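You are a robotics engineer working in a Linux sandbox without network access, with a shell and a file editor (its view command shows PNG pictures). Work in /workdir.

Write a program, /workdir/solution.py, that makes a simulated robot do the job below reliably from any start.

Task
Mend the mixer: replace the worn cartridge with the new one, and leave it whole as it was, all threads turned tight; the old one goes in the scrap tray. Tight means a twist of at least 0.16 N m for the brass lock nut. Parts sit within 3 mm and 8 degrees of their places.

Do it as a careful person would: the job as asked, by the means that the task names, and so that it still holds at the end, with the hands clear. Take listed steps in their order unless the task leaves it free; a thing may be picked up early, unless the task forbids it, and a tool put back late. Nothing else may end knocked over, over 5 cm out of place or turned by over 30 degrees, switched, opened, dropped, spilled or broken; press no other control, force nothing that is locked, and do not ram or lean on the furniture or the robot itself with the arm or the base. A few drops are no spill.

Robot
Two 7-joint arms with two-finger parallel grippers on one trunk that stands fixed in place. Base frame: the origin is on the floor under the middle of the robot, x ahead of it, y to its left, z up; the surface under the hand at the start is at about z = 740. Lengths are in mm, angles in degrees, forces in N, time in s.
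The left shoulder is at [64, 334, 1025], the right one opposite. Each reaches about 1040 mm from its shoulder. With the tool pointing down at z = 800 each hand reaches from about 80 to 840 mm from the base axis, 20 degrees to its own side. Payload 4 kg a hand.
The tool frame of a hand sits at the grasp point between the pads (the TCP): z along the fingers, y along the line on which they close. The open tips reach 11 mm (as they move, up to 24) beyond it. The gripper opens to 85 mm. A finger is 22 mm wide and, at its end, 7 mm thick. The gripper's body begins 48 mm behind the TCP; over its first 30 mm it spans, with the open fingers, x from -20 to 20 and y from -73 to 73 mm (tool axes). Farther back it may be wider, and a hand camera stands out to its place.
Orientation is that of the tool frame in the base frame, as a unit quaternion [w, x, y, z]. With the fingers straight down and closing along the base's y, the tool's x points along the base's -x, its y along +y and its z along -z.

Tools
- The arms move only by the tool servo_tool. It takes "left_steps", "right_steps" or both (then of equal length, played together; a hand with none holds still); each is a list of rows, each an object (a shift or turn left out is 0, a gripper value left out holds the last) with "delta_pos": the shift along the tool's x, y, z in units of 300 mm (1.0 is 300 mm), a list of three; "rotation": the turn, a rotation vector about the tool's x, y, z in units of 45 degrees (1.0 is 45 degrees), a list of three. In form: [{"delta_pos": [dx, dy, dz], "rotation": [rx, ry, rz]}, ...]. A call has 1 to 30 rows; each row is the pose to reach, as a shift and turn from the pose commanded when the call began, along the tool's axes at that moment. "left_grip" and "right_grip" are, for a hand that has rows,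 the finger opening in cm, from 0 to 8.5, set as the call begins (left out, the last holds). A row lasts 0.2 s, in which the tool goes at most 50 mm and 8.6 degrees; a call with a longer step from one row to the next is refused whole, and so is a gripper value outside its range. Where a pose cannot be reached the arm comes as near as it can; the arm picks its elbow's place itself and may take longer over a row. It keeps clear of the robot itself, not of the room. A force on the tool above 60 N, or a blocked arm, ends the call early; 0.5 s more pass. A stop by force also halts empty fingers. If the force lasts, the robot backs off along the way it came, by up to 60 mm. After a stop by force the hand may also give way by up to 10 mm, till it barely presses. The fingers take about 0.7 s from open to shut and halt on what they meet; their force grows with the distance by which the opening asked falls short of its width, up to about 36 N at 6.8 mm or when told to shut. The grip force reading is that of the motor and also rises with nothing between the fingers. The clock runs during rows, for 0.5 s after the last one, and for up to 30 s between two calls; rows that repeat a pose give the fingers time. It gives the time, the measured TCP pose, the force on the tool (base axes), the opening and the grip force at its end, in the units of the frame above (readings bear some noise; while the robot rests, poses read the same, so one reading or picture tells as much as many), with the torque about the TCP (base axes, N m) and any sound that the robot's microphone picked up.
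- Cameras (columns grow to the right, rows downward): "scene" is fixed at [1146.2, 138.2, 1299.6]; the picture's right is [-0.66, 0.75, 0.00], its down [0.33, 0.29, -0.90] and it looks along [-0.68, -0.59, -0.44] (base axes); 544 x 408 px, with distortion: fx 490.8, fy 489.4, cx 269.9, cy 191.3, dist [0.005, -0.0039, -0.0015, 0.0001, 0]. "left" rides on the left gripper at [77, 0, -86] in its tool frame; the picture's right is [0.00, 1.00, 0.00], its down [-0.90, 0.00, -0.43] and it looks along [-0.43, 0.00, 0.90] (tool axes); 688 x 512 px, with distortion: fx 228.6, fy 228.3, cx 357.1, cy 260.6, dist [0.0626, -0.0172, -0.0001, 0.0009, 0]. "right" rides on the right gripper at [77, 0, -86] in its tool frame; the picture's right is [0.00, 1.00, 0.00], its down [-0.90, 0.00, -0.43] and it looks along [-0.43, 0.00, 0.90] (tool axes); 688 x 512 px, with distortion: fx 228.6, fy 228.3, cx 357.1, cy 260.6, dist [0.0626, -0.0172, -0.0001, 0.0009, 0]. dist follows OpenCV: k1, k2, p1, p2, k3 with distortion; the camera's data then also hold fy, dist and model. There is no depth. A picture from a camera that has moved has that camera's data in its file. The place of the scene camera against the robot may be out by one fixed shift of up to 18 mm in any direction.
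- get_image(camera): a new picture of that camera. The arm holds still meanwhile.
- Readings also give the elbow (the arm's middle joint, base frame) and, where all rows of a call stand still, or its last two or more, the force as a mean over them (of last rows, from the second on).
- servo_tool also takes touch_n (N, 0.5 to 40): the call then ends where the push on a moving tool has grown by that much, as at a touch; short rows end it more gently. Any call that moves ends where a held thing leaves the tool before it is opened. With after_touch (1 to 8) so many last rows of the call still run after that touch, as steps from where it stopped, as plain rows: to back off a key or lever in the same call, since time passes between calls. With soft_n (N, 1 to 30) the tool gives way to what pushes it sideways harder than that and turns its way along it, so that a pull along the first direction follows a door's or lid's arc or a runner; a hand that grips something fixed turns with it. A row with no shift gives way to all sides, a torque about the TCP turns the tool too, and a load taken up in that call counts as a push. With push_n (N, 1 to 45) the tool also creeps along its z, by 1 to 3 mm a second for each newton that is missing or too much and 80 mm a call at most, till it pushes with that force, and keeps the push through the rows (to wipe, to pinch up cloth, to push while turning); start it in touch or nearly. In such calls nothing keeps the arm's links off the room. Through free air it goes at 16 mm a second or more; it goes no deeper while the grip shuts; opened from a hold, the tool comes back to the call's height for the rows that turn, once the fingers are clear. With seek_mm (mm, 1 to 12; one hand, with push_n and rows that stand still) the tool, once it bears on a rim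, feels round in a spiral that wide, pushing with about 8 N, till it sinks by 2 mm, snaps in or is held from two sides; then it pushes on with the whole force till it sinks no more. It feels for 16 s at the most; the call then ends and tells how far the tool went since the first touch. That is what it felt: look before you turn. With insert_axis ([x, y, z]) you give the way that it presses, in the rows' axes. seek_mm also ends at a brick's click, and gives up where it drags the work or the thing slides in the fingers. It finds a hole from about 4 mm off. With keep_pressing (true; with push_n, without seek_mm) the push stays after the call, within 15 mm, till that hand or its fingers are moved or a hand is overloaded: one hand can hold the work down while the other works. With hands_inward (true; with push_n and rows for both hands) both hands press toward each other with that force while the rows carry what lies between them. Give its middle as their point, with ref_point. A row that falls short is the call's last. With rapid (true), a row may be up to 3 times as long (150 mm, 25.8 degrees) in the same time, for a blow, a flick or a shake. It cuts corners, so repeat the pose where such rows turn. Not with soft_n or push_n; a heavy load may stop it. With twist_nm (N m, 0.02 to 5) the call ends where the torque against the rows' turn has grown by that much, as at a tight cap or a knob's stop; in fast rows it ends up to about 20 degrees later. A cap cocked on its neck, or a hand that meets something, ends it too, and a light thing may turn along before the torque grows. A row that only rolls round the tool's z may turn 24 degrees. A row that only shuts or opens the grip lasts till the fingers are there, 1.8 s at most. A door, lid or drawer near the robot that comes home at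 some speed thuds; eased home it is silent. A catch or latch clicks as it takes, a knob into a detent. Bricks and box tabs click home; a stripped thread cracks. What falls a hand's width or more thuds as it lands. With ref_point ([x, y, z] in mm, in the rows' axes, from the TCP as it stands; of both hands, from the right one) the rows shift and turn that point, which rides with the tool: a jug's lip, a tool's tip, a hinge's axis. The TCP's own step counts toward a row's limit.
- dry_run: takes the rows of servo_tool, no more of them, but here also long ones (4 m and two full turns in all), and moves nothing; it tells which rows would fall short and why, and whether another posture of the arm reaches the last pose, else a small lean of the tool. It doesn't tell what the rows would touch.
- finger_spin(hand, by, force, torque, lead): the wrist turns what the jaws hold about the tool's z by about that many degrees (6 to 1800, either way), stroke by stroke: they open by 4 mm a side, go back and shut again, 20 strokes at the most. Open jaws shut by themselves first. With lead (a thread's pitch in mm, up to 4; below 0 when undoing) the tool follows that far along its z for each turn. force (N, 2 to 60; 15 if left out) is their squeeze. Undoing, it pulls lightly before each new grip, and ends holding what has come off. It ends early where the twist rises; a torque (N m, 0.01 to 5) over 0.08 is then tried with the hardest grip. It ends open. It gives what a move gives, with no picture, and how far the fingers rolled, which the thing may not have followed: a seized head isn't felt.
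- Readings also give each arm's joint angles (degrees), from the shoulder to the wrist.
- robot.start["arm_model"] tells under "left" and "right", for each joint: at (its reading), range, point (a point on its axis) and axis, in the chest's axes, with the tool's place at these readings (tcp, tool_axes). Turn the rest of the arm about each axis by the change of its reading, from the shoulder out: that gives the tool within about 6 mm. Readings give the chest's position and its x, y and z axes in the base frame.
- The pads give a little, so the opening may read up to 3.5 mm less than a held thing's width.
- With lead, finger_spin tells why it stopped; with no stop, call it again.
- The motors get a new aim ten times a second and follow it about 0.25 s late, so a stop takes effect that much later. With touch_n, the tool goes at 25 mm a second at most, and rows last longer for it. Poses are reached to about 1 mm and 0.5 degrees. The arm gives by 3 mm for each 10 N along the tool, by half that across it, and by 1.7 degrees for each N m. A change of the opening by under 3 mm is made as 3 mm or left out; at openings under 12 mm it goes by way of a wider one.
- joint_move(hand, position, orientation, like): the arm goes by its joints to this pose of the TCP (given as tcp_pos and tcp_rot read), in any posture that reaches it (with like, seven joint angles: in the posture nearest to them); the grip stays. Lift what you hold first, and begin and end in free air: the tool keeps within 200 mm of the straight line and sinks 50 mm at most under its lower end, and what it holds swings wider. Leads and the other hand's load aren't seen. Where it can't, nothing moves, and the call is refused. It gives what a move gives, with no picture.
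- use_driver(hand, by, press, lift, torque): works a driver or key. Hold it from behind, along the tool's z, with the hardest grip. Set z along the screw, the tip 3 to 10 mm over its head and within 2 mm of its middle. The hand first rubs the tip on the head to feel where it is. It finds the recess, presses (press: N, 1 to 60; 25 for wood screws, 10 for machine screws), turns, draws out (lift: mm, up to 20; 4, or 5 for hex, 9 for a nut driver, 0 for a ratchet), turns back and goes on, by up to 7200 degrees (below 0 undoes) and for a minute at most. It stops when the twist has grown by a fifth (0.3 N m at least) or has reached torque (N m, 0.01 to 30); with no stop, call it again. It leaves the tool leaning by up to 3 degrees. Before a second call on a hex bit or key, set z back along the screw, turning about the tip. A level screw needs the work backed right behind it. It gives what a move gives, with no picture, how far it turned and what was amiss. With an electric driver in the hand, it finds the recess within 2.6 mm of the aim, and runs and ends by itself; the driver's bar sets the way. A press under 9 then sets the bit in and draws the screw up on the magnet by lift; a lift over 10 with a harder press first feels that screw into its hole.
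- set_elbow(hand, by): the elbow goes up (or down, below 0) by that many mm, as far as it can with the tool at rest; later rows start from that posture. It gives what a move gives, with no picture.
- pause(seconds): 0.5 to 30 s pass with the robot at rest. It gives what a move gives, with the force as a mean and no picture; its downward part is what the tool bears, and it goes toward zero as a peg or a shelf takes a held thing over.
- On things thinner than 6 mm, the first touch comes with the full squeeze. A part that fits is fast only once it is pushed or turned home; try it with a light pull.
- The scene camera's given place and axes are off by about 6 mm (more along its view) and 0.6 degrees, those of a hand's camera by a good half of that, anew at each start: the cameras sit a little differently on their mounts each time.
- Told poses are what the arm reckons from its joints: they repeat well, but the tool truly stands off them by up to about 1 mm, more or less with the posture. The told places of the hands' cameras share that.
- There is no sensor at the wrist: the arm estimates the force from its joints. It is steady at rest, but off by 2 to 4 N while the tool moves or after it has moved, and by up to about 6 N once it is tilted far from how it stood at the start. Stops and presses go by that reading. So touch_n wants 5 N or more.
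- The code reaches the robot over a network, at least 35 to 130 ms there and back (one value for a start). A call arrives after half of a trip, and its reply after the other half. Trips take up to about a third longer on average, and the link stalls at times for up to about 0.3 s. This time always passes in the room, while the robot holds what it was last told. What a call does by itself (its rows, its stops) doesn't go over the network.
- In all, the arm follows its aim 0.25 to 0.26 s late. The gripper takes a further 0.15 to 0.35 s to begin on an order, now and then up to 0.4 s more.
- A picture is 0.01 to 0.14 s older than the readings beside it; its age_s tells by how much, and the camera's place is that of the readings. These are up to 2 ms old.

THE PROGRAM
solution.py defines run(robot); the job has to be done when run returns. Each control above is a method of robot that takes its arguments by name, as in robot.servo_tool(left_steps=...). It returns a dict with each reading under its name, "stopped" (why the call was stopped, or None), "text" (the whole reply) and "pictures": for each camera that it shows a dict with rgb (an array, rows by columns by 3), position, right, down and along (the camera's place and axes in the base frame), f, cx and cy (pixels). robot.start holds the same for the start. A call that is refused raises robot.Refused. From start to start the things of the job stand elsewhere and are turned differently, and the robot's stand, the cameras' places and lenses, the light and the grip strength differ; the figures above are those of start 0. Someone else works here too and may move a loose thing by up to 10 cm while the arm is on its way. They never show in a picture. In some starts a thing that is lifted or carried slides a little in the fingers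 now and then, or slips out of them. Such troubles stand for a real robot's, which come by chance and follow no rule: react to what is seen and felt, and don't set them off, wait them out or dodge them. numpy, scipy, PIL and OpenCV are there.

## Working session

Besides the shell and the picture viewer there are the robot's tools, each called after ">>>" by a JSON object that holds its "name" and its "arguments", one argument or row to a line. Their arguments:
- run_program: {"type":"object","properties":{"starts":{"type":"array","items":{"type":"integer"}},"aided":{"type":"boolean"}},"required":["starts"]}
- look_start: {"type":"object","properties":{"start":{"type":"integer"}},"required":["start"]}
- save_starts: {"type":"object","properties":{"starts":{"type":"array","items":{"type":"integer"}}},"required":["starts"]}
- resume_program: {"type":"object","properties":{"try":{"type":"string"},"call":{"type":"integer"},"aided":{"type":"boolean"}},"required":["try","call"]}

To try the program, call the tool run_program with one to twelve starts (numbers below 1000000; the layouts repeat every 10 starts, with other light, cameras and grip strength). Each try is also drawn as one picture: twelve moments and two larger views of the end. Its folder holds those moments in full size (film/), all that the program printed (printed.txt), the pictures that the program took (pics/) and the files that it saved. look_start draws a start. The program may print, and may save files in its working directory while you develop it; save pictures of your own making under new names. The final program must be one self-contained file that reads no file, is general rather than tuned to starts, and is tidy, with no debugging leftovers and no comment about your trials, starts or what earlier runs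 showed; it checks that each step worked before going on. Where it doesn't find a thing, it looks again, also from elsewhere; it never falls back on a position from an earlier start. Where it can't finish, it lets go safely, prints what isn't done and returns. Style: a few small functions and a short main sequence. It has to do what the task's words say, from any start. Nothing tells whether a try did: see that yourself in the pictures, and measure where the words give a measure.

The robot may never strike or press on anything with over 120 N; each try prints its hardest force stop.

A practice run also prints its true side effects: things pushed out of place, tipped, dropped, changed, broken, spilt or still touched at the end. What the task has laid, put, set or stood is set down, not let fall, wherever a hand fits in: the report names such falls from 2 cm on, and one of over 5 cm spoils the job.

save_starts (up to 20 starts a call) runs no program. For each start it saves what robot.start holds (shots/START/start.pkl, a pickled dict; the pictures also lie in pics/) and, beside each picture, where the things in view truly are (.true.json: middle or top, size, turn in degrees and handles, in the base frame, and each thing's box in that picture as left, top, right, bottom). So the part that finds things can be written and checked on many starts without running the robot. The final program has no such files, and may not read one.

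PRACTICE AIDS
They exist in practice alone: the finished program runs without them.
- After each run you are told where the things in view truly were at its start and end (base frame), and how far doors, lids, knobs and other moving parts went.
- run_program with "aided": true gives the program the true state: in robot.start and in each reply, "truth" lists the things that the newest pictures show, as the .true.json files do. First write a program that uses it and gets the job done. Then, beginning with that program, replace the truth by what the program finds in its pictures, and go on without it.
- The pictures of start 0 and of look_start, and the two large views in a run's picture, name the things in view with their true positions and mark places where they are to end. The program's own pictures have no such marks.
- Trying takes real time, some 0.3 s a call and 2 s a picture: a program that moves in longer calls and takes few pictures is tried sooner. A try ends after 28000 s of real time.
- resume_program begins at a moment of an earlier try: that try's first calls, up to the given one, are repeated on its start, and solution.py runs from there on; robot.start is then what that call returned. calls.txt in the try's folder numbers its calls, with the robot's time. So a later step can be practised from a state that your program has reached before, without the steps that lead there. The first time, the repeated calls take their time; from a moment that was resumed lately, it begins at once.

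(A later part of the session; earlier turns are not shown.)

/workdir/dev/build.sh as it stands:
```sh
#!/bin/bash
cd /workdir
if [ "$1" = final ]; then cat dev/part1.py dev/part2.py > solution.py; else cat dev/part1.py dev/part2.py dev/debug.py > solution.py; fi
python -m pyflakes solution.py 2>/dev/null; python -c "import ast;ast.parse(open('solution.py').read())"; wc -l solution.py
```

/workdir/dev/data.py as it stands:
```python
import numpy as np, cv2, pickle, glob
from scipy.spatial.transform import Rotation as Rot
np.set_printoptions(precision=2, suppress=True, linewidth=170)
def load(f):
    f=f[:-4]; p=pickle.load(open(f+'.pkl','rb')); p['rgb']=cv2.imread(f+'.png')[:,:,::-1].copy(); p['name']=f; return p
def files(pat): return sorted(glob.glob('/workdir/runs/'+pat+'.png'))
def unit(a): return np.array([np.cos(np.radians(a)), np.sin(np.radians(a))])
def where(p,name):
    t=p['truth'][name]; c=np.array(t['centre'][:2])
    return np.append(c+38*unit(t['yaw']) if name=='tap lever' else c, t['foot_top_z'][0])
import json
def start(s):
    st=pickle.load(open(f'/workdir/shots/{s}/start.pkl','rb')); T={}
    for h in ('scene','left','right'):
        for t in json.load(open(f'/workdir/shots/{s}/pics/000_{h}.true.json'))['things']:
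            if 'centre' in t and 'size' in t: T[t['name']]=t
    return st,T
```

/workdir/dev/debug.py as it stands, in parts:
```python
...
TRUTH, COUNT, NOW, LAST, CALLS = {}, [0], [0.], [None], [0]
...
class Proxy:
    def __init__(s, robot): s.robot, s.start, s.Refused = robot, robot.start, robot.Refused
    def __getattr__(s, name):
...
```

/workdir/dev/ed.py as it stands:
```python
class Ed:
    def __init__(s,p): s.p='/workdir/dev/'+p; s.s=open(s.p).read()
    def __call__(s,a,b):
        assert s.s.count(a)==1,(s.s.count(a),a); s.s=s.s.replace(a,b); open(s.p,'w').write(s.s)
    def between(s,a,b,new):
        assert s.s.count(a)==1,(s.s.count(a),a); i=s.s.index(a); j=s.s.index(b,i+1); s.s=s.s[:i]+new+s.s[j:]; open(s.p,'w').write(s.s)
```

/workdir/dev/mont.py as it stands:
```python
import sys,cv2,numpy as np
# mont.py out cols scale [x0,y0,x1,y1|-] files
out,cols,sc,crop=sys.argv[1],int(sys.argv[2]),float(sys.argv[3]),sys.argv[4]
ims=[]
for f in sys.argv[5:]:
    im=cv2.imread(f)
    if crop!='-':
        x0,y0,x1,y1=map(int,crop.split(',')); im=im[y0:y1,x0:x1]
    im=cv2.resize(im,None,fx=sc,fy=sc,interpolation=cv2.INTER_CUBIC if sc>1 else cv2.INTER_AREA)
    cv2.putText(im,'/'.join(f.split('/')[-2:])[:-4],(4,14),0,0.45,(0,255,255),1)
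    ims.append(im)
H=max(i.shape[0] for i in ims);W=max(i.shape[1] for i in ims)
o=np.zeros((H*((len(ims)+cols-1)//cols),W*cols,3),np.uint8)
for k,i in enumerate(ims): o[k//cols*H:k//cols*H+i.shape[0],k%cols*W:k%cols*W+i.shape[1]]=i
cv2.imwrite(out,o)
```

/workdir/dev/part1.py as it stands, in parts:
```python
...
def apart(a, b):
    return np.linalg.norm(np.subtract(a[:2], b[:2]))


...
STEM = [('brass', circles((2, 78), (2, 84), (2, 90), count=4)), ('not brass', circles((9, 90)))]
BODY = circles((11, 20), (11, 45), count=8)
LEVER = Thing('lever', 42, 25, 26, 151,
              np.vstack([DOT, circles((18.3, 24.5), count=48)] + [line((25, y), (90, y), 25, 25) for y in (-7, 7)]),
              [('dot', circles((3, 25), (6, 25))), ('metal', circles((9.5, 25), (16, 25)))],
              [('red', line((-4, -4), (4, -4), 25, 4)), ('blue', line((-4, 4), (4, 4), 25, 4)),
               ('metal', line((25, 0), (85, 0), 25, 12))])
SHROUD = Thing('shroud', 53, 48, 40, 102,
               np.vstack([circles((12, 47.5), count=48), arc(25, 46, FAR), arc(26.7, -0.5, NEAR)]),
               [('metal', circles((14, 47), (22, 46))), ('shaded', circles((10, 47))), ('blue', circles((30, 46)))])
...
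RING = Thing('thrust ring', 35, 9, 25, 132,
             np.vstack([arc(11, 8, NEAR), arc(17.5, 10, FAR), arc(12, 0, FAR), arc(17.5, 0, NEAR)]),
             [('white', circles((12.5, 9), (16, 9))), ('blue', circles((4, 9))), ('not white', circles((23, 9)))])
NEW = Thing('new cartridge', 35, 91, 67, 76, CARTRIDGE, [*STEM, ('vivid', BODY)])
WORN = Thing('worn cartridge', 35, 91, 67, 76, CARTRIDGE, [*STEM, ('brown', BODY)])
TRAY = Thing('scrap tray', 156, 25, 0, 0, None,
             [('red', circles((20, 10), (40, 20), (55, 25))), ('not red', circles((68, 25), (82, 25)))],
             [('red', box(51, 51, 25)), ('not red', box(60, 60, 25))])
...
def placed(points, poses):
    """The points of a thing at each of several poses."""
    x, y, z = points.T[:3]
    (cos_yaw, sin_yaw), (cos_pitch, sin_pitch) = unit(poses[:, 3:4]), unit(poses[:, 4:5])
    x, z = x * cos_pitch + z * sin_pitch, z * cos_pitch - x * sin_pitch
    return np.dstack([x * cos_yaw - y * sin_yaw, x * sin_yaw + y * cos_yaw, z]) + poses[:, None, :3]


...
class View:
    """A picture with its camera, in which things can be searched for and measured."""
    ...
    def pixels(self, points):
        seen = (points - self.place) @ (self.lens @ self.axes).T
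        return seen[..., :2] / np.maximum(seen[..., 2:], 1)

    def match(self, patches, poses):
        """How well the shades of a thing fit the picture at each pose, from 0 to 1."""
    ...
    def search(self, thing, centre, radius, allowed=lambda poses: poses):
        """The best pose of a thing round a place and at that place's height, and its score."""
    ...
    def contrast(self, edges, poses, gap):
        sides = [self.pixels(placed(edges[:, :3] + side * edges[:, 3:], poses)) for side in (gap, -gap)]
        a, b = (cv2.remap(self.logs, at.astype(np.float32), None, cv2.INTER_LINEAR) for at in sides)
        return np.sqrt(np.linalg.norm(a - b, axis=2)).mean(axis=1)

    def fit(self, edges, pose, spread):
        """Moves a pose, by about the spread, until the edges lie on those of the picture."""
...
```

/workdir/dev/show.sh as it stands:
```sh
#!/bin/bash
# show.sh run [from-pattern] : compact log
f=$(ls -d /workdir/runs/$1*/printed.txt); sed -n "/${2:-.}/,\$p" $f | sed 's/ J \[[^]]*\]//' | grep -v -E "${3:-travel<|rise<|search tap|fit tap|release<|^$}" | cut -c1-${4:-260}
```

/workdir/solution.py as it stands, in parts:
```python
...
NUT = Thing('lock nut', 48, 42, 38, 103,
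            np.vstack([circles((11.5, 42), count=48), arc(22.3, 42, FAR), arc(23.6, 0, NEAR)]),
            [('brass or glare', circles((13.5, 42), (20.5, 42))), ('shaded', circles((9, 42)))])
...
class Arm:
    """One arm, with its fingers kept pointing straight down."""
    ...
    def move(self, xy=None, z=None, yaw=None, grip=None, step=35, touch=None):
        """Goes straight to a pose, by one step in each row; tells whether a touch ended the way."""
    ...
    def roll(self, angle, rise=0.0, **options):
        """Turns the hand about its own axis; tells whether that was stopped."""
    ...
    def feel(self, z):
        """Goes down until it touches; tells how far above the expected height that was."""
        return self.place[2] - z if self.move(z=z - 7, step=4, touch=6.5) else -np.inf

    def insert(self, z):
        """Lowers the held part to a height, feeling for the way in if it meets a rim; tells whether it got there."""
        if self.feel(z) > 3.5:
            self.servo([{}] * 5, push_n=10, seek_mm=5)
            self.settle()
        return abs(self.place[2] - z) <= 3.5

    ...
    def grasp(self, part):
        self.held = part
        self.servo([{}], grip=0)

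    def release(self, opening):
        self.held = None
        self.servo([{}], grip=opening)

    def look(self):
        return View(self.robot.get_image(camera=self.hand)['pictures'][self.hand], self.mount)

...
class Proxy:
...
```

>>> {"name": "resume_program", "arguments": {
  "try": "020_start28",
  "call": 100,
  "aided": true
}}

```text
start 28: the program crashed; ended at 231 s after 1 calls; force stops 0; side effects: none; picture: runs/021_start28/film.png
truly, at the start (base frame, mm): new cartridge middle [682.0, 38.0, 796.0], turned -96.0 degrees; tap lever middle [721.0, 218.0, 913.0], turned -90.0 degrees; chrome shroud middle [721.0, 180.0, 877.0], turned -90.0 degrees; scrap tray top [605.0, -96.0, 755.0], turned 129.0 degrees; mixer tap body middle [721.0, 217.0, 809.0], turned -90.0 degrees; blue work board middle [676.0, 210.0, 745.0], turned -90.0 degrees
truly, at the end (base frame, mm): new cartridge middle [682.0, 38.0, 796.0], turned -96.0 degrees; thrust ring middle [722.0, 181.0, 887.0], turned -91.0 degrees; tap lever middle [597.0, 220.0, 763.0], turned -100.0 degrees; brass lock nut middle [721.0, 181.0, 883.0], turned -62.0 degrees; chrome shroud middle [582.0, 100.0, 775.0], turned -89.0 degrees; worn cartridge middle [722.0, 181.0, 872.0], turned -90.0 degrees; scrap tray top [605.0, -96.0, 755.0], turned 129.0 degrees; mixer tap body middle [721.0, 218.0, 809.0], turned -90.0 degrees; blue work board middle [676.0, 210.0, 745.0], turned -90.0 degrees; mixer leaflet middle [941.0, 181.0, 873.0], turned -89.0 degrees; scrap tray middle [605.0, -96.0, 763.0], turned -51.0 degrees
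        TRUE new cartridge [682.0, 38.0, 796.0] yaw -96.0 tilt 0 [751.0, 842.0]
        TRUE thrust ring [722.0, 181.0, 887.0] yaw -91.0 tilt 0 [883.0, 892.0]
        TRUE tap lever [597.0, 220.0, 763.0] yaw -100.0 tilt 0 [751.0, 776.0]
        TRUE brass lock nut [721.0, 181.0, 883.0] yaw -62.0 tilt 0 [862.0, 904.0]
        TRUE chrome shroud [582.0, 100.0, 775.0] yaw -89.0 tilt 0 [751.0, 799.0]
        TRUE worn cartridge [722.0, 181.0, 872.0] yaw -90.0 tilt 0 [827.0, 918.0]
        TRUE mixer tap body [721.0, 218.0, 809.0] yaw -90.0 tilt 0 [751.0, 867.0]
        TRUE blue work board [676.0, 210.0, 745.0] yaw -90.0 tilt 0 [740.0, 751.0]
        TRUE mixer leaflet [941.0, 181.0, 873.0] yaw -89.0 tilt 0 [740.0, 1005.0]
        TRUE scrap tray [605.0, -96.0, 763.0] yaw -51.0 tilt 0 [751.0, 776.0]
Traceback (most recent call last):
  File "solution.py", line 918, in run
    a.look()
    ~~~~~~^^
  File "solution.py", line 360, in look
    return View(self.robot.get_image(camera=self.hand)['pictures'][self.hand], self.mount)
                ~~~~~~~~~~~~~~~~~~~~^^^^^^^^^^^^^^^^^^
  File "solution.py", line 864, in call
    pickle.dump(dict({k: v for k, v in p.items() if k != 'rgb'}, tcp=np.array(r[h + '_tcp_pos']), q=np.roll(r[h + '_tcp_rot'], -1), hand=hand, opening=r[h + '_opening'], truth=dict(TRUTH)), open(nm + '.pkl', 'wb'))
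                                                                              ~^^^^^^^^^^^^^^^^
TypeError: 'NoneType' object is not subscriptable
```

```bash
cd /workdir; python - <<'EOF'
import sys; sys.path.insert(0,'dev')
from ed import Ed
e=Ed('debug.py')
e("s.robot, s.start, s.Refused = robot, robot.start, robot.Refused","s.robot, s.start, s.Refused = robot, robot.start, robot.Refused; LAST[0] = robot.start")
EOF
sed -i 's/s.robot, s.start, s.Refused = robot, robot.start, robot.Refused$/s.robot, s.start, s.Refused = robot, robot.start, robot.Refused; LAST[0] = robot.start/' solution.py; grep -c "LAST\[0\] = robot.start" solution.py
```

```text
1
```

>>> {"name": "resume_program", "arguments": {
  "try": "020_start28",
  "call": 100,
  "aided": true
}}

```text
start 28: the program ran to its end; ended at 256 s after 24 calls; force stops 0; side effects: mixer nut is still touched; picture: runs/022_start28/film.png
truly, at the start (base frame, mm): new cartridge middle [682.0, 38.0, 796.0], turned -96.0 degrees; tap lever middle [721.0, 218.0, 913.0], turned -90.0 degrees; chrome shroud middle [721.0, 180.0, 877.0], turned -90.0 degrees; scrap tray top [605.0, -96.0, 755.0], turned 129.0 degrees; mixer tap body middle [721.0, 217.0, 809.0], turned -90.0 degrees; blue work board middle [676.0, 210.0, 745.0], turned -90.0 degrees
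truly, at the end (base frame, mm): new cartridge middle [682.0, 38.0, 796.0], turned -96.0 degrees; thrust ring middle [722.0, 181.0, 887.0], turned -91.0 degrees; tap lever middle [597.0, 220.0, 763.0], turned -100.0 degrees; brass lock nut middle [721.0, 178.0, 893.0], turned -23.0 degrees; chrome shroud middle [582.0, 100.0, 775.0], turned -89.0 degrees; worn cartridge middle [722.0, 181.0, 872.0], turned -90.0 degrees; scrap tray top [605.0, -96.0, 755.0], turned 129.0 degrees; mixer tap body middle [721.0, 218.0, 809.0], turned -89.0 degrees; blue work board middle [676.0, 210.0, 745.0], turned -90.0 degrees; mixer leaflet middle [941.0, 181.0, 873.0], turned -89.0 degrees; scrap tray middle [605.0, -96.0, 763.0], turned -51.0 degrees
ed one 
[243.8] roll<run l [720.2 180.3 893.5] yaw 49.2 F [-0.3 -1.2 -0.2] T -0.07 open 47.2 J [  9  61 -16  36  14  84 113] {'twist_nm': 0.5} STOP row 2 (left hand): the torque grew by the amount asked; the commanded pose is now the measured one 
[244.9] roll<run l [719.3 178.4 893.5] yaw 65.9 F [-0.6 -3.6  0.4] T 0.00 open 47.5 J [ 10  60 -13  36  12  84  97] {'twist_nm': 0.5} STOP row 2 (left hand): the torque grew by the amount asked; the commanded pose is now the measured one 
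[246.2] roll<run l [720.4 179.1 893.5] yaw 87.9 F [ 0.4 -2.4  0.1] T 0.09 open 46.8 J [10 60 -9 36  9 84 76] {'twist_nm': 0.5} STOP row 2 (left hand): the torque grew by the amount asked; the commanded pose is now the measured one 
[246.2] look v003_run_<module>
[247.4] roll<run l [720.5 178.9 893. ] yaw 89.9 F [ 1.2 -1.6 -0.5] T -0.02 open 47.5 J [10 60 -9 36  8 84 74] {'twist_nm': 0.5} STOP row 2 (left hand): the torque grew by the amount asked; the commanded pose is now the measured one 
[248.7] roll<run l [721.8 178.2 893.2] yaw 110.9 F [ 2.9 -1.5  1.2] T 0.06 open 47.2 J [11 60 -6 35  5 84 54] {'twist_nm': 0.5} STOP row 2 (left hand): the torque grew by the amount asked; the commanded pose is now the measured one 
[249.6] roll<run l [721.5 179.3 893.1] yaw 113.9 F [ 0.  -0.9  1.3] T -0.08 open 47.5 J [12 61 -5 34  5 85 52] {'twist_nm': 0.5} STOP row 2 (left hand): the torque grew by the amount asked; the commanded pose is now the measured one 
[250.9] roll<run l [722.8 178.5 893.2] yaw 134.2 F [ 1.9 -1.5 -0.6] T 0.04 open 47.2 J [12 60 -2 35  2 84 32] {'twist_nm': 0.5} STOP row 2 (left hand): the torque grew by the amount asked; the commanded pose is now the measured one 
[250.9] look v004_run_<module>
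[252.1] roll<run l [722.8 179.  893.1] yaw 138.8 F [-2.2  1.7  0.7] T -0.04 open 47.2 J [12 61 -1 34  2 85 28] {'twist_nm': 0.5} STOP row 2 (left hand): the torque grew by the amount asked; the commanded pose is now the measured one 
[253.1] roll<run l [723.5 179.5 893.2] yaw 163.3 F [-1.2  2.6  0.9] T 0.03 open 47.2 J [13 61  2 34 -2 85  5] {'twist_nm': 0.5}  
[254.1] roll<run l [723.7 181.  892.9] yaw -172.8 F [-2.2  2.9  1.4] T -0.01 open 47.2 J [ 14  60   6  35  -5  85 -18] {'twist_nm': 0.5}  
[254.1] look v005_run_<module>
[256.2] run<<module> l [723.3 178.2 903.2] yaw -173.1 F [ 0.5 -0.6 -1.8] T 0.02 open 47.2 J [ 14  60   6  34  -5  86 -18] {'touch_n': 8}  
        TRUE brass lock nut [721.0, 178.0, 893.0] yaw -23.0 tilt 0 [872.0, 914.0]
[256.2] look v006_run_<module>
```

```bash
cd /workdir; dev/show.sh 022 . 'TRUE|xx' 170; grep "TRUE" runs/022*/printed.txt | tail -3;  python dev/mont.py /tmp/m.png 3 1.5 200,150,520,450 runs/022*/v*.png
```

```text
[231.1] look v001_run_<module>
[232.4] run<<module> l [720.5 182.6 959.1] yaw 90.3 F [ 0.7 -0.6  0.9] T 0.01 open 68.0   
[236.0] run<<module> l [720.  182.6 892.7] yaw 90.3 F [-0.9 -0.5  0.2] T 0.10 open 68.0 {'touch_n': 10}  
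[237.0] release<run l [720.  182.6 893. ] yaw 90.3 F [-0.7 -0.3  0. ] T 0.08 open 58.0 {'left_grip': 5.8}  
[238.6] roll<run l [720.5 183.1 893.5] yaw 19.3 F [-1.2 -0.3  0.8] T -0.01 open 58.0   
[240.3] grasp<run l [721.1 180.9 893.6] yaw 19.2 F [ 0.9 -2.1  0.4] T -0.03 open 47.2 {'left_grip': 0.0}  
[241.3] roll<run l [720.4 180.8 893.8] yaw 24.2 F [-0.6 -2.2 -0.3] T 0.03 open 47.5 {'twist_nm': 0.5} STOP row 2 (left hand): the torque grew by the amount asked; the com
[241.3] look v002_run_<module>
[242.8] roll<run l [719.8 180.  893.6] yaw 43.3 F [-0.4  0.6 -1. ] T -0.04 open 47.2 {'twist_nm': 0.5} STOP row 2 (left hand): the torque grew by the amount asked; the co
[243.8] roll<run l [720.2 180.3 893.5] yaw 49.2 F [-0.3 -1.2 -0.2] T -0.07 open 47.2 {'twist_nm': 0.5} STOP row 2 (left hand): the torque grew by the amount asked; the co
[244.9] roll<run l [719.3 178.4 893.5] yaw 65.9 F [-0.6 -3.6  0.4] T 0.00 open 47.5 {'twist_nm': 0.5} STOP row 2 (left hand): the torque grew by the amount asked; the com
[246.2] roll<run l [720.4 179.1 893.5] yaw 87.9 F [ 0.4 -2.4  0.1] T 0.09 open 46.8 {'twist_nm': 0.5} STOP row 2 (left hand): the torque grew by the amount asked; the com
[246.2] look v003_run_<module>
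[247.4] roll<run l [720.5 178.9 893. ] yaw 89.9 F [ 1.2 -1.6 -0.5] T -0.02 open 47.5 {'twist_nm': 0.5} STOP row 2 (left hand): the torque grew by the amount asked; the co
[248.7] roll<run l [721.8 178.2 893.2] yaw 110.9 F [ 2.9 -1.5  1.2] T 0.06 open 47.2 {'twist_nm': 0.5} STOP row 2 (left hand): the torque grew by the amount asked; the co
[249.6] roll<run l [721.5 179.3 893.1] yaw 113.9 F [ 0.  -0.9  1.3] T -0.08 open 47.5 {'twist_nm': 0.5} STOP row 2 (left hand): the torque grew by the amount asked; the c
[250.9] roll<run l [722.8 178.5 893.2] yaw 134.2 F [ 1.9 -1.5 -0.6] T 0.04 open 47.2 {'twist_nm': 0.5} STOP row 2 (left hand): the torque grew by the amount asked; the co
[250.9] look v004_run_<module>
[252.1] roll<run l [722.8 179.  893.1] yaw 138.8 F [-2.2  1.7  0.7] T -0.04 open 47.2 {'twist_nm': 0.5} STOP row 2 (left hand): the torque grew by the amount asked; the c
[253.1] roll<run l [723.5 179.5 893.2] yaw 163.3 F [-1.2  2.6  0.9] T 0.03 open 47.2 {'twist_nm': 0.5}  
[254.1] roll<run l [723.7 181.  892.9] yaw -172.8 F [-2.2  2.9  1.4] T -0.01 open 47.2 {'twist_nm': 0.5}  
[254.1] look v005_run_<module>
[256.2] run<<module> l [723.3 178.2 903.2] yaw -173.1 F [ 0.5 -0.6 -1.8] T 0.02 open 47.2 {'touch_n': 8}  
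[256.2] look v006_run_<module>
        TRUE mixer leaflet [941.0, 181.0, 873.0] yaw -89.0 tilt 0 [740.0, 1005.0]
        TRUE scrap tray [605.0, -96.0, 763.0] yaw -51.0 tilt 0 [751.0, 776.0]
        TRUE brass lock nut [721.0, 178.0, 893.0] yaw -23.0 tilt 0 [872.0, 914.0]
```

View /tmp/m.png

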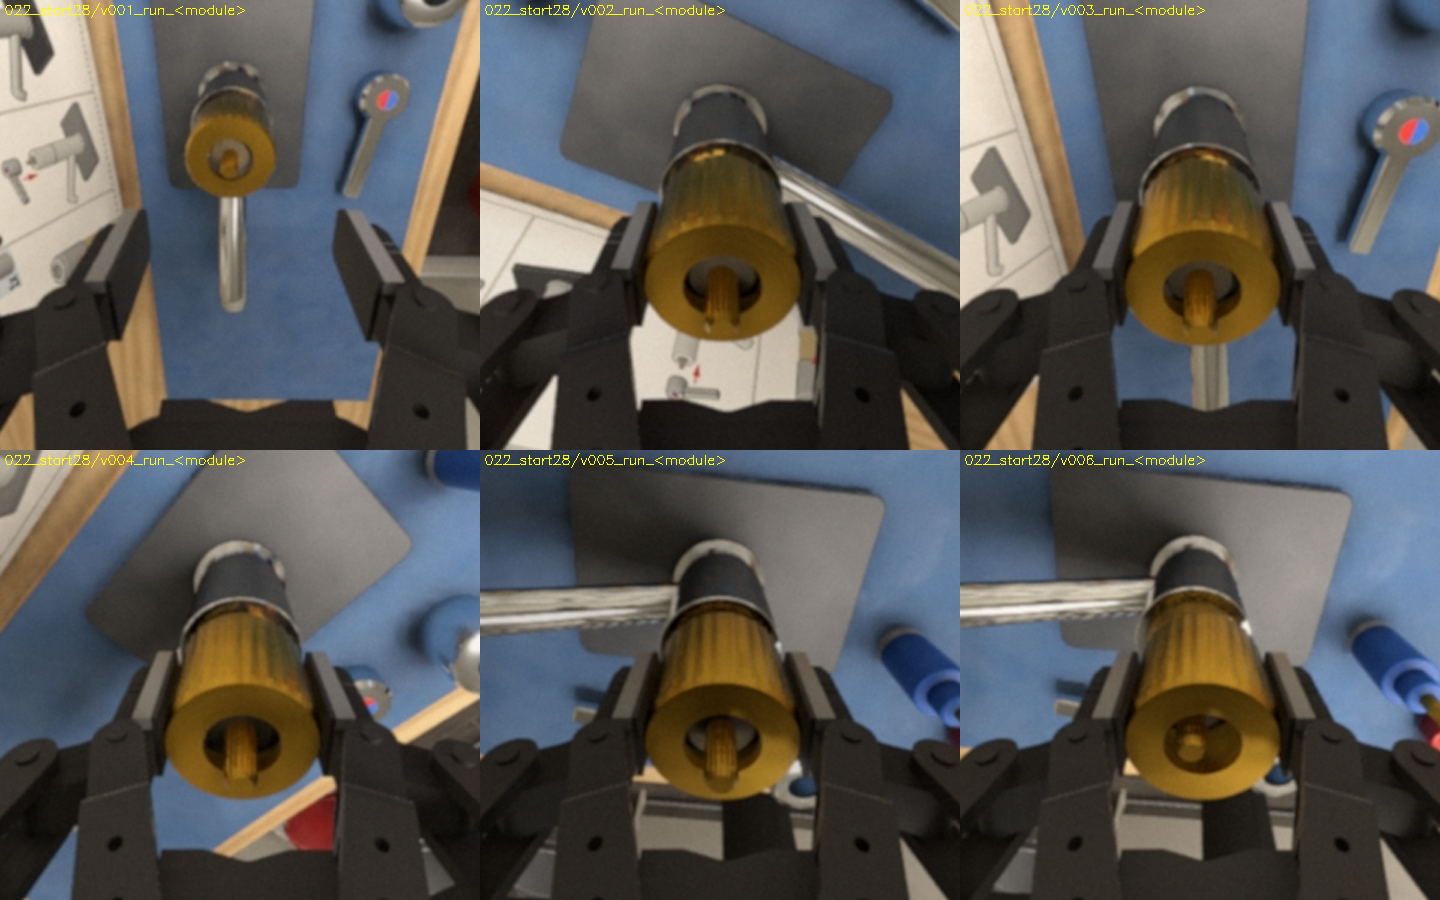

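```bash
cd /workdir; dev/build.sh; cat >> solution.py <<'EOF'
def run(robot):
    robot = Proxy(robot); a = Arm(robot, 'left'); tap = np.array([720.5, 182.])
    a.move(tap, 959); a.move(z=893, step=5, touch=10)
    a.grasp(NUT)
    try:
        for k in range(3):
            z = a.aim[2]
            print(a.move(z=z + 10, step=2, touch=8)); a.look()
            a.feel(z); a.release(58); a.grasp(NUT)
        a.roll(-100, -0.55, twist_nm=0.5); z = a.aim[2]
        print(a.move(z=z + 10, step=2, touch=8)); a.look(); a.move(z=z); a.look()
        a.roll(170, 0.95, twist_nm=0.5); z = a.aim[2]
        print(a.move(z=z + 10, step=2, touch=8)); a.look()
    except Mishap as e: print(e); a.look()
EOF
```

```text
915 solution.py
```

>>> {"name": "resume_program", "arguments": {
  "try": "020_start28",
  "call": 100,
  "aided": true
}}

```text
start 28: the program ran to its end; ended at 265 s after 25 calls; force stops 0; side effects: mixer nut is still touched; picture: runs/023_start28/film.png
truly, at the start (base frame, mm): new cartridge middle [682.0, 38.0, 796.0], turned -96.0 degrees; tap lever middle [721.0, 218.0, 913.0], turned -90.0 degrees; chrome shroud middle [721.0, 180.0, 877.0], turned -90.0 degrees; scrap tray top [605.0, -96.0, 755.0], turned 129.0 degrees; mixer tap body middle [721.0, 217.0, 809.0], turned -90.0 degrees; blue work board middle [676.0, 210.0, 745.0], turned -90.0 degrees
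truly, at the end (base frame, mm): new cartridge middle [682.0, 38.0, 796.0], turned -96.0 degrees; thrust ring middle [722.0, 181.0, 887.0], turned -91.0 degrees; tap lever middle [597.0, 220.0, 763.0], turned -100.0 degrees; brass lock nut middle [722.0, 181.0, 894.0], turned 8.0 degrees; chrome shroud middle [582.0, 100.0, 775.0], turned -89.0 degrees; worn cartridge middle [722.0, 181.0, 872.0], turned -90.0 degrees; scrap tray top [605.0, -96.0, 755.0], turned 129.0 degrees; mixer tap body middle [721.0, 218.0, 809.0], turned -90.0 degrees; blue work board middle [676.0, 210.0, 745.0], turned -90.0 degrees; mixer leaflet middle [941.0, 181.0, 873.0], turned -89.0 degrees; scrap tray middle [605.0, -96.0, 763.0], turned -51.0 degrees
[-1.3 -1.3  2.6] T 0.07 open 47.2 J [ 20  60  26  37 -22  86  85] {'touch_n': 6.5} STOP row 3 (left hand): TOUCH 
      . feel 0.8 
[241.6] release<run l [720.4 181.6 893.6] yaw 90.2 F [-1.1 -1.   2.5] T 0.07 open 57.6 J [ 20  60  26  37 -22  86  85] {'left_grip': 5.8}  
[243.6] grasp<run l [720.4 181.6 893.7] yaw 90.2 F [-1.1 -1.2  2.4] T 0.08 open 47.2 J [ 20  60  26  37 -22  86  85] {'left_grip': 0.0}  
[245.0] run<<module> l [720.4 181.6 893.5] yaw 90.3 F [ 0.9 -1.3  1.5] T 0.10 open 47.2 J [ 20  60  26  37 -22  86  85] {'touch_n': 8} STOP row 4 (left hand): TOUCH 
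True
[245.0] look v002_run_<module>
[246.6] feel<new l [720.4 181.6 893.5] yaw 90.2 F [-0.2 -0.8  1.3] T 0.12 open 47.2 J [ 20  60  26  37 -22  86  85] {'touch_n': 6.5} STOP row 3 (left hand): TOUCH 
      . feel -0.1 
[247.8] release<run l [720.4 181.6 893.6] yaw 90.2 F [-0.4 -0.9  1.3] T 0.12 open 57.6 J [ 20  60  26  37 -22  86  85] {'left_grip': 5.8}  
[249.7] grasp<run l [720.4 181.6 893.6] yaw 90.2 F [-0.5 -0.9  1.4] T 0.11 open 47.2 J [ 20  60  26  37 -22  86  85] {'left_grip': 0.0}  
[251.2] run<<module> l [720.5 181.6 893.6] yaw 90.2 F [-0.6 -0.7  0.6] T 0.15 open 47.2 J [ 20  61  25  37 -22  86  85] {'touch_n': 8} STOP row 4 (left hand): TOUCH 
True
[251.2] look v003_run_<module>
[252.8] feel<new l [720.5 181.6 893.6] yaw 90.2 F [ 0.  -0.9  0.6] T 0.11 open 47.2 J [ 19  61  25  37 -22  86  85] {'touch_n': 6.5} STOP row 3 (left hand): TOUCH 
      . feel 0.1 
[254.0] release<run l [720.5 181.7 893.6] yaw 90.2 F [-0.4 -0.6  0.6] T 0.12 open 57.6 J [ 19  61  25  37 -22  86  85] {'left_grip': 5.8}  
[255.7] grasp<run l [720.5 181.7 893.7] yaw 90.2 F [-0.3 -0.6  0.7] T 0.11 open 47.2 J [ 19  61  25  37 -22  86  85] {'left_grip': 0.0}  
[257.7] roll<run l [721.4 180.5 893.3] yaw -10.1 F [ 0.9 -3.9  0.2] T 0.12 open 47.2 J [  3  65 -41  35  37  88 165] {'twist_nm': 0.5}  
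[259.3] run<<module> l [721.5 180.4 893.3] yaw -10.3 F [ 2.2 -3.2 -0.9] T 0.10 open 47.2 J [  3  65 -41  34  37  89 166] {'touch_n': 8} STOP row 5 (left hand): TOUCH 
True
[259.3] look v004_run_<module>
[259.3] look v005_run_<module>
[263.4] roll<run l [719.7 181.8 894.2] yaw 160.2 F [-0.5  0.1 -1. ] T -0.01 open 47.2 J [ 24  62  42  38 -36  88  20] {'twist_nm': 0.5}  
[265.2] run<<module> l [720.2 181.8 904.9] yaw 160.2 F [-1.2 -1.7 -2. ] T -0.03 open 47.2 J [ 24  62  42  36 -36  89  20] {'touch_n': 8}  
False
        TRUE brass lock nut [722.0, 181.0, 894.0] yaw 8.0 tilt 0 [873.0, 915.0]
[265.2] look v006_run_<module>
```

```bash
cd /workdir; dev/show.sh 023 . 'xx' 170
```

```text
[232.1] run<<module> l [720.3 181.3 958.6] yaw 90.3 F [-0.5  1.2  0.5] T 0.02 open 68.0   
[235.7] run<<module> l [720.  181.5 892.5] yaw 90.3 F [-1.5 -1.8  1.4] T 0.10 open 68.0 {'touch_n': 10}  
[237.4] grasp<run l [720.4 181.6 893.6] yaw 90.2 F [ 0.8 -1.9  0.1] T 0.08 open 47.2 {'left_grip': 0.0}  
[238.9] run<<module> l [720.4 181.6 893.6] yaw 90.3 F [-0.6 -0.9  2.6] T 0.10 open 47.2 {'touch_n': 8} STOP row 4 (left hand): TOUCH 
True
        TRUE new cartridge [682.0, 38.0, 796.0] yaw -96.0 tilt 0 [751.0, 842.0]
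        TRUE thrust ring [722.0, 181.0, 887.0] yaw -91.0 tilt 0 [883.0, 892.0]
        TRUE tap lever [597.0, 220.0, 763.0] yaw -100.0 tilt 0 [751.0, 776.0]
        TRUE brass lock nut [721.0, 181.0, 883.0] yaw -62.0 tilt 0 [862.0, 904.0]
        TRUE chrome shroud [582.0, 100.0, 775.0] yaw -89.0 tilt 0 [751.0, 799.0]
        TRUE worn cartridge [722.0, 181.0, 872.0] yaw -90.0 tilt 0 [827.0, 918.0]
        TRUE mixer tap body [721.0, 218.0, 809.0] yaw -90.0 tilt 0 [751.0, 867.0]
        TRUE blue work board [676.0, 210.0, 745.0] yaw -90.0 tilt 0 [740.0, 751.0]
        TRUE mixer leaflet [941.0, 181.0, 873.0] yaw -89.0 tilt 0 [740.0, 1005.0]
        TRUE scrap tray [605.0, -96.0, 763.0] yaw -51.0 tilt 0 [751.0, 776.0]
[238.9] look v001_run_<module>
[240.4] feel<new l [720.4 181.6 893.6] yaw 90.2 F [-1.3 -1.3  2.6] T 0.07 open 47.2 {'touch_n': 6.5} STOP row 3 (left hand): TOUCH 
      . feel 0.8 
[241.6] release<run l [720.4 181.6 893.6] yaw 90.2 F [-1.1 -1.   2.5] T 0.07 open 57.6 {'left_grip': 5.8}  
[243.6] grasp<run l [720.4 181.6 893.7] yaw 90.2 F [-1.1 -1.2  2.4] T 0.08 open 47.2 {'left_grip': 0.0}  
[245.0] run<<module> l [720.4 181.6 893.5] yaw 90.3 F [ 0.9 -1.3  1.5] T 0.10 open 47.2 {'touch_n': 8} STOP row 4 (left hand): TOUCH 
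True
[245.0] look v002_run_<module>
[246.6] feel<new l [720.4 181.6 893.5] yaw 90.2 F [-0.2 -0.8  1.3] T 0.12 open 47.2 {'touch_n': 6.5} STOP row 3 (left hand): TOUCH 
      . feel -0.1 
[247.8] release<run l [720.4 181.6 893.6] yaw 90.2 F [-0.4 -0.9  1.3] T 0.12 open 57.6 {'left_grip': 5.8}  
[249.7] grasp<run l [720.4 181.6 893.6] yaw 90.2 F [-0.5 -0.9  1.4] T 0.11 open 47.2 {'left_grip': 0.0}  
[251.2] run<<module> l [720.5 181.6 893.6] yaw 90.2 F [-0.6 -0.7  0.6] T 0.15 open 47.2 {'touch_n': 8} STOP row 4 (left hand): TOUCH 
True
[251.2] look v003_run_<module>
[252.8] feel<new l [720.5 181.6 893.6] yaw 90.2 F [ 0.  -0.9  0.6] T 0.11 open 47.2 {'touch_n': 6.5} STOP row 3 (left hand): TOUCH 
      . feel 0.1 
[254.0] release<run l [720.5 181.7 893.6] yaw 90.2 F [-0.4 -0.6  0.6] T 0.12 open 57.6 {'left_grip': 5.8}  
[255.7] grasp<run l [720.5 181.7 893.7] yaw 90.2 F [-0.3 -0.6  0.7] T 0.11 open 47.2 {'left_grip': 0.0}  
[257.7] roll<run l [721.4 180.5 893.3] yaw -10.1 F [ 0.9 -3.9  0.2] T 0.12 open 47.2 {'twist_nm': 0.5}  
[259.3] run<<module> l [721.5 180.4 893.3] yaw -10.3 F [ 2.2 -3.2 -0.9] T 0.10 open 47.2 {'touch_n': 8} STOP row 5 (left hand): TOUCH 
True
[259.3] look v004_run_<module>
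[259.3] look v005_run_<module>
[263.4] roll<run l [719.7 181.8 894.2] yaw 160.2 F [-0.5  0.1 -1. ] T -0.01 open 47.2 {'twist_nm': 0.5}  
[265.2] run<<module> l [720.2 181.8 904.9] yaw 160.2 F [-1.2 -1.7 -2. ] T -0.03 open 47.2 {'touch_n': 8}  
False
        TRUE brass lock nut [722.0, 181.0, 894.0] yaw 8.0 tilt 0 [873.0, 915.0]
[265.2] look v006_run_<module>
```

```bash
cd /workdir/dev; cat > t9.py <<'EOF'
import sys,time; sys.path.insert(0,'/workdir/dev')
from data import *; from part1 import *
from multiprocessing import Pool
N={'tap lever':LEVER,'chrome shroud':SHROUD,'brass lock nut':NUT,'thrust ring':RING,'new cartridge':NEW,'worn cartridge':WORN,'scrap tray':TRAY}
def job(f):
    p=load(f); v=View(p); out=[]
    T=p['truth']; W={n:where(p,n) for n in N if n in T}
    if 'mixer tap body' not in T: return out
    b=T['mixer tap body']; tap=np.array(b['centre'][:2])+37*unit(b['yaw']); d=b['yaw']+180
    for n,t in N.items():
        if n not in W or W[n][2]>760 or T[n]['tilt']>5: continue
        px=v.pixels(W[n]+[0,0,t.height/2])
        close=apart(W[n],p['tcp'])<15 and p['tcp'][2]-W[n][2]<t.height+(60 if t is not TRAY else 110) and p['tcp'][2]-W[n][2]>t.height+30
        far=not close and p['tcp'][2]>965 and 30<px[0]<660 and 20<px[1]<290 and p['opening']>50
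        if not(close or far): continue
        pose,s=v.search(t,W[n],14)
        others=[w for m,w in W.items() if m==n or 'scrap tray' not in (m,n)]+[tap]
        def allowed(P):
            uv=(P[:,:2]-tap)@np.c_[unit(d),unit(d+90)]
            return P[np.all([np.linalg.norm(P[:,:2]-w[:2],axis=1)>(30 if t is not TRAY else 70) for w in others]+[uv[:,0]>-415,uv[:,0]<475,uv[:,1]>-128,uv[:,1]<218],axis=0)]
        fp,fs=v.search(t,W[n],150 if close else 300,allowed)
        c=fc=0
        if close and t.edges is not None:
            c=v.contrast(t.edges,v.fit(t.edges,pose,[2,2,0,2*(t is LEVER),0])[None],1)[0]
        out.append((n,close,s,fs,c,f[14:-4],np.round(fp[:2]-W[n][:2])))
    return out
if __name__=='__main__':
    F=[f for pat in sys.argv[1:] for f in files(pat+'/v*') if any(k in f for k in('locate','_left','_over.','survey','tray.','_mounted','lift_off'))]
    with Pool(8) as P: R=sum(P.map(job,F),[])
    pickle.dump(R,open('/tmp/R.pkl','wb'))
    for close in (True,False):
      for n in N:
        r=[x for x in R if x[0]==n and x[1]==close]
        if not r: continue
        print('close' if close else 'far',n,len(r),'true',np.percentile([x[2] for x in r],[0,10,50]),'false',np.percentile([x[3] for x in r],[50,90,100]),'c',np.percentile([x[4] for x in r],[0,50]),'wrong',sum(x[3]>x[2] for x in r))
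        print('      low',[(round(x[2],2).item(),x[5]) for x in sorted(r,key=lambda x:x[2])[:2]],'\n      hi',[(round(x[3],2).item(),x[5],x[6].tolist()) for x in sorted(r,key=lambda x:-x[3])[:2]])
EOF
nproc; time python t9.py '01[4689]_*' '020*'
```

```text
2
close tap lever 19 true [0.88 0.94 0.97] false [0. 0. 0.] c [0.75 0.84] wrong 0
      low [(0.88, '016_start12/v062_tap_lever_over'), (0.89, '016_start12/v014_tap_lever_left')] 
      hi [(0.0, '014_start0/v014_tap_lever_left', [8.0, 30.0]), (0.0, '014_start8/v014_tap_lever_left', [-10.0, 76.0])]
close chrome shroud 18 true [0.8  0.84 0.93] false [0.59 0.64 0.66] c [0.66 0.75] wrong 0
      low [(0.8, '016_start12/v055_chrome_shroud_over'), (0.8, '016_start12/v019_chrome_shroud_left')] 
      hi [(0.66, '020_start28/v015_locate_park', [-6.0, 34.0]), (0.66, '019_start3/v030_locate_pick', [12.0, 112.0])]
close brass lock nut 16 true [0.96 0.97 0.99] false [0.54 0.57 0.57] c [0.71 0.91] wrong 0
      low [(0.96, '018_start3/v015_locate_park'), (0.96, '020_start27/v014_locate_park')] 
      hi [(0.57, '020_start20/v026_locate_pick', [-22.0, -22.0]), (0.57, '020_start25/v014_locate_park', [12.0, 34.0])]
close thrust ring 16 true [0.9  0.91 0.97] false [0.62 0.67 0.69] c [0.79 0.87] wrong 0
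      low [(0.9, '020_start25/v016_locate_park'), (0.91, '020_start27/v016_locate_park')] 
      hi [(0.69, '019_start3/v016_locate_park', [-8.0, -82.0]), (0.67, '019_start3/v024_locate_pick', [-8.0, -82.0])]
close new cartridge 12 true [0.54 0.65 0.91] false [0.05 0.17 0.28] c [0.54 0.6 ] wrong 0
      low [(0.54, '020_start25/v021_locate_park'), (0.62, '020_start25/v020_locate_pick')] 
      hi [(0.28, '018_start3/v029_locate_park', [26.0, 16.0]), (0.18, '016_start5/v041_new_cartridge_over', [-36.0, 16.0])]
close worn cartridge 10 true [0.84 0.87 0.95] false [0.54 0.65 0.66] c [0.59 0.63] wrong 0
      low [(0.84, '020_start27/v018_locate_park'), (0.87, '020_start27/v021_locate_scrap')] 
      hi [(0.66, '016_start9/v035_tray_left', [-114.0, -14.0]), (0.65, '020_start25/v019_locate_scrap', [-24.0, 26.0])]
close scrap tray 14 true [0.83 0.83 0.85] false [0.54 0.56 0.57] c [0. 0.] wrong 0
      low [(0.83, '018_start3/v020_locate_scrap'), (0.83, '020_start27/v020_locate_scrap')] 
      hi [(0.57, '016_start9/v035_tray_left', [42.0, -56.0]), (0.56, '020_start20/v018_locate_scrap', [-62.0, 37.0])]
far tap lever 45 true [0.14 0.86 0.96] false [0.   0.   0.57] c [0. 0.] wrong 0
      low [(0.14, '020_start28/v039_locate_scrap'), (0.53, '020_start25/v027_locate_park')] 
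      hi [(0.57, '020_start28/v031_locate_scrap', [-30.0, -244.0]), (0.46, '020_start25/v011_view_tap_lift_off', [90.0, -96.0])]
far chrome shroud 33 true [0.58 0.64 0.88] false [0.61 0.63 0.65] c [0. 0.] wrong 0
      low [(0.58, '020_start28/v039_locate_scrap'), (0.59, '020_start25/v024_locate_park')] 
      hi [(0.65, '020_start28/v022_view_tap_lift_off', [148.0, 56.0]), (0.64, '020_start25/v025_locate_park', [166.0, 232.0])]
far brass lock nut 17 true [0.78 0.9  1.  ] false [0.51 0.78 0.93] c [0. 0.] wrong 2
      low [(0.78, '020_start28/v032_locate_scrap'), (0.89, '020_start25/v030_locate_park')] 
      hi [(0.93, '020_start28/v041_locate_scrap', [-50.0, -258.0]), (0.79, '020_start28/v032_locate_scrap', [-78.0, -250.0])]
far thrust ring 9 true [0.75 0.77 0.83] false [0.64 0.67 0.72] c [0. 0.] wrong 0
      low [(0.75, '020_start25/v022_locate_park'), (0.78, '020_start25/v030_locate_park')] 
      hi [(0.72, '020_start28/v030_locate_scrap', [-138.0, -240.0]), (0.66, '020_start28/v032_locate_scrap', [-138.0, -168.0])]
far new cartridge 60 true [0.   0.29 0.48] false [0.   0.08 0.19] c [0. 0.] wrong 0
      low [(0.0, '016_start9/v001_survey'), (0.27, '020_start28/v021_view_tap_lift_off')] 
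      hi [(0.19, '020_start25/v017_view_tap_lift_off', [30.0, -8.0]), (0.18, '020_start25/v011_view_tap_lift_off', [30.0, -6.0])]
far worn cartridge 5 true [0.89 0.9  0.92] false [0.5  0.61 0.61] c [0. 0.] wrong 0
      low [(0.89, '020_start28/v031_locate_scrap'), (0.9, '020_start25/v029_locate_park')] 
      hi [(0.61, '020_start25/v029_locate_park', [262.0, 118.0]), (0.6, '020_start25/v026_locate_park', [284.0, 232.0])]
far scrap tray 27 true [0.6  0.73 0.89] false [0.56 0.58 0.69] c [0. 0.] wrong 0
      low [(0.6, '020_start25/v025_locate_park'), (0.72, '020_start25/v013_view_tap_lift_off')] 
      hi [(0.69, '020_start28/v031_locate_scrap', [-165.0, 293.0]), (0.61, '020_start28/v037_locate_scrap', [-154.0, 262.0])]
real	2m36.264s
user	4m24.602s
sys	0m32.100s
```

```bash
cd /workdir/dev; cat > t10.py <<'EOF'
import sys,time; sys.path.insert(0,'/workdir/dev')
from data import *; from part1 import *
R=[r for r in pickle.load(open('/tmp/R.pkl','rb')) if r[0]=='new cartridge']
tiles=[]
for r in sorted(R,key=lambda r:(r[1],r[2]))[:60:4]+[r for r in R if r[1]][:9]:
    p=load('/workdir/runs/'+r[5]+'.png'); v=View(p); w=where(p,'new cartridge')
    pose,s=v.search(NEW,w,14)
    red,g,b=np.moveaxis(v.logs,2,0); m=b-red>0.22
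    px=v.pixels(placed(BODY,pose[None]))[0].round().astype(int); sx=v.pixels(placed(STEM[0][1],pose[None]))[0].round().astype(int)
    print(r[5][:22],r[1],'%.2f'%s,[round(v.match([k],pose[None])[0],2).item() for k in NEW.rings],'board b-g %.2f r-g %.2f'%(np.median((b-g)[m]),np.median((red-g)[m])),'p99 %.2f'%np.percentile((b-g)[m],97),'body b-g',np.percentile((b-g)[px[:,1],px[:,0]],[10,50]),'stem g-b',np.percentile((g-b)[sx[:,1],sx[:,0]],[10,50]),'r-g',np.percentile((red-g)[sx[:,1],sx[:,0]],[10,50]))
    c=v.pixels(pose[:3]+[0,0,60]).astype(int); im=np.pad(np.exp(v.logs)-15,((60,60),(60,60),(0,0)))[c[1]+10:c[1]+110,c[0]+10:c[0]+110]
    tiles.append(cv2.resize(im,None,fx=2.4,fy=2.4,interpolation=cv2.INTER_NEAREST)[:,:,::-1])
cv2.imwrite('/tmp/m.png',np.vstack([np.hstack(tiles[k:k+6]) for k in range(0,24,6)]))
EOF
python t10.py
```

```text
016_start9/v001_survey False 0.00 [0.0, 1.0, 0.44] board b-g 0.23 r-g -0.18 p99 0.25 body b-g [0.23 0.37] stem g-b [-0.36 -0.32] r-g [-0.15 -0.13]
020_start28/v009_view_ False 0.29 [0.1, 1.0, 0.25] board b-g 0.21 r-g -0.19 p99 0.24 body b-g [0.2  0.29] stem g-b [-0.12  0.13] r-g [-0.06  0.07]
020_start27/v009_view_ False 0.29 [0.17, 1.0, 0.14] board b-g 0.15 r-g -0.14 p99 0.17 body b-g [0.1  0.26] stem g-b [-0.07  0.14] r-g [-0.01  0.1 ]
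020_start28/v016_view_ False 0.33 [0.12, 1.0, 0.3] board b-g 0.21 r-g -0.19 p99 0.24 body b-g [0.21 0.33] stem g-b [-0.17  0.12] r-g [-0.08  0.02]
020_start28/v022_view_ False 0.36 [0.15, 1.0, 0.3] board b-g 0.20 r-g -0.19 p99 0.25 body b-g [0.23 0.33] stem g-b [-0.03  0.11] r-g [-0.03  0.06]
014_start0/v001_survey False 0.38 [0.07, 1.0, 0.85] board b-g 0.24 r-g -0.21 p99 0.26 body b-g [0.38 0.51] stem g-b [-0.1   0.13] r-g [-0.1  -0.04]
020_start28/v027_view_ False 0.45 [0.23, 1.0, 0.38] board b-g 0.20 r-g -0.19 p99 0.24 body b-g [0.23 0.35] stem g-b [0.03 0.23] r-g [0.   0.06]
019_start3/v017_view_t False 0.47 [0.16, 1.0, 0.68] board b-g 0.24 r-g -0.21 p99 0.32 body b-g [0.29 0.47] stem g-b [-0.19  0.06] r-g [-0.18 -0.02]
018_start3/v001_overlo False 0.49 [0.16, 1.0, 0.74] board b-g 0.21 r-g -0.22 p99 0.24 body b-g [0.35 0.5 ] stem g-b [0.13 0.32] r-g [-0.17  0.01]
020_start28/v011_locat False 0.51 [0.19, 1.0, 0.7] board b-g 0.20 r-g -0.18 p99 0.22 body b-g [0.33 0.46] stem g-b [0.02 0.2 ] r-g [-0.02  0.06]
014_start8/v001_survey False 0.62 [0.42, 1.0, 0.57] board b-g 0.20 r-g -0.20 p99 0.23 body b-g [0.25 0.45] stem g-b [0.13 0.35] r-g [0.01 0.1 ]
020_start25/v015_view_ False 0.69 [0.84, 1.0, 0.39] board b-g 0.16 r-g -0.12 p99 0.33 body b-g [0.31 0.38] stem g-b [0.4  0.84] r-g [0.18 0.27]
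020_start25/v013_view_ False 0.71 [0.87, 1.0, 0.4] board b-g 0.17 r-g -0.12 p99 0.33 body b-g [0.31 0.38] stem g-b [0.52 0.82] r-g [0.21 0.23]
020_start20/v013_view_ False 0.74 [0.86, 0.94, 0.51] board b-g 0.21 r-g -0.19 p99 0.34 body b-g [0.3 0.4] stem g-b [0.46 0.68] r-g [0.16 0.2 ]
020_start28/v031_locat False 0.82 [0.79, 1.0, 0.69] board b-g 0.21 r-g -0.22 p99 0.24 body b-g [0.11 0.46] stem g-b [0.41 0.68] r-g [0.1  0.15]
016_start5/v036_new_ca True 0.95 [0.95, 0.96, 0.94] board b-g 0.21 r-g -0.22 p99 0.24 body b-g [0.5  0.52] stem g-b [0.53 0.82] r-g [0.21 0.28]
016_start5/v040_new_ca True 0.93 [0.91, 0.96, 0.93] board b-g 0.21 r-g -0.22 p99 0.30 body b-g [0.49 0.51] stem g-b [0.57 0.81] r-g [0.2  0.28]
016_start5/v041_new_ca True 0.93 [0.91, 0.99, 0.9] board b-g 0.20 r-g -0.21 p99 0.26 body b-g [0.47 0.49] stem g-b [0.46 0.84] r-g [0.2 0.3]
016_start9/v036_new_ca True 0.90 [0.76, 1.0, 0.94] board b-g 0.23 r-g -0.19 p99 0.29 body b-g [0.53 0.56] stem g-b [0.32 0.71] r-g [0.19 0.28]
018_start3/v022_locate True 0.92 [0.82, 0.99, 0.94] board b-g 0.24 r-g -0.22 p99 0.30 body b-g [0.51 0.56] stem g-b [0.41 0.75] r-g [0.21 0.28]
018_start3/v029_locate True 0.93 [0.89, 0.98, 0.94] board b-g 0.25 r-g -0.22 p99 0.29 body b-g [0.51 0.56] stem g-b [0.48 0.78] r-g [0.2  0.26]
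019_start3/v021_locate True 0.91 [0.81, 0.98, 0.94] board b-g 0.24 r-g -0.22 p99 0.30 body b-g [0.52 0.56] stem g-b [0.42 0.74] r-g [0.18 0.28]
020_start20/v020_locat True 0.95 [0.93, 0.99, 0.93] board b-g 0.21 r-g -0.19 p99 0.27 body b-g [0.5  0.53] stem g-b [0.51 0.84] r-g [0.26 0.31]
020_start25/v020_locat True 0.62 [0.5, 1.0, 0.47] board b-g 0.19 r-g -0.17 p99 0.25 body b-g [0.25 0.41] stem g-b [0.18 0.51] r-g [0.05 0.19][ WARN:0@3.085] global loadsave.cpp:1063 imwrite_ Unsupported depth image for selected encoder is fallbacked to CV_8U.
```

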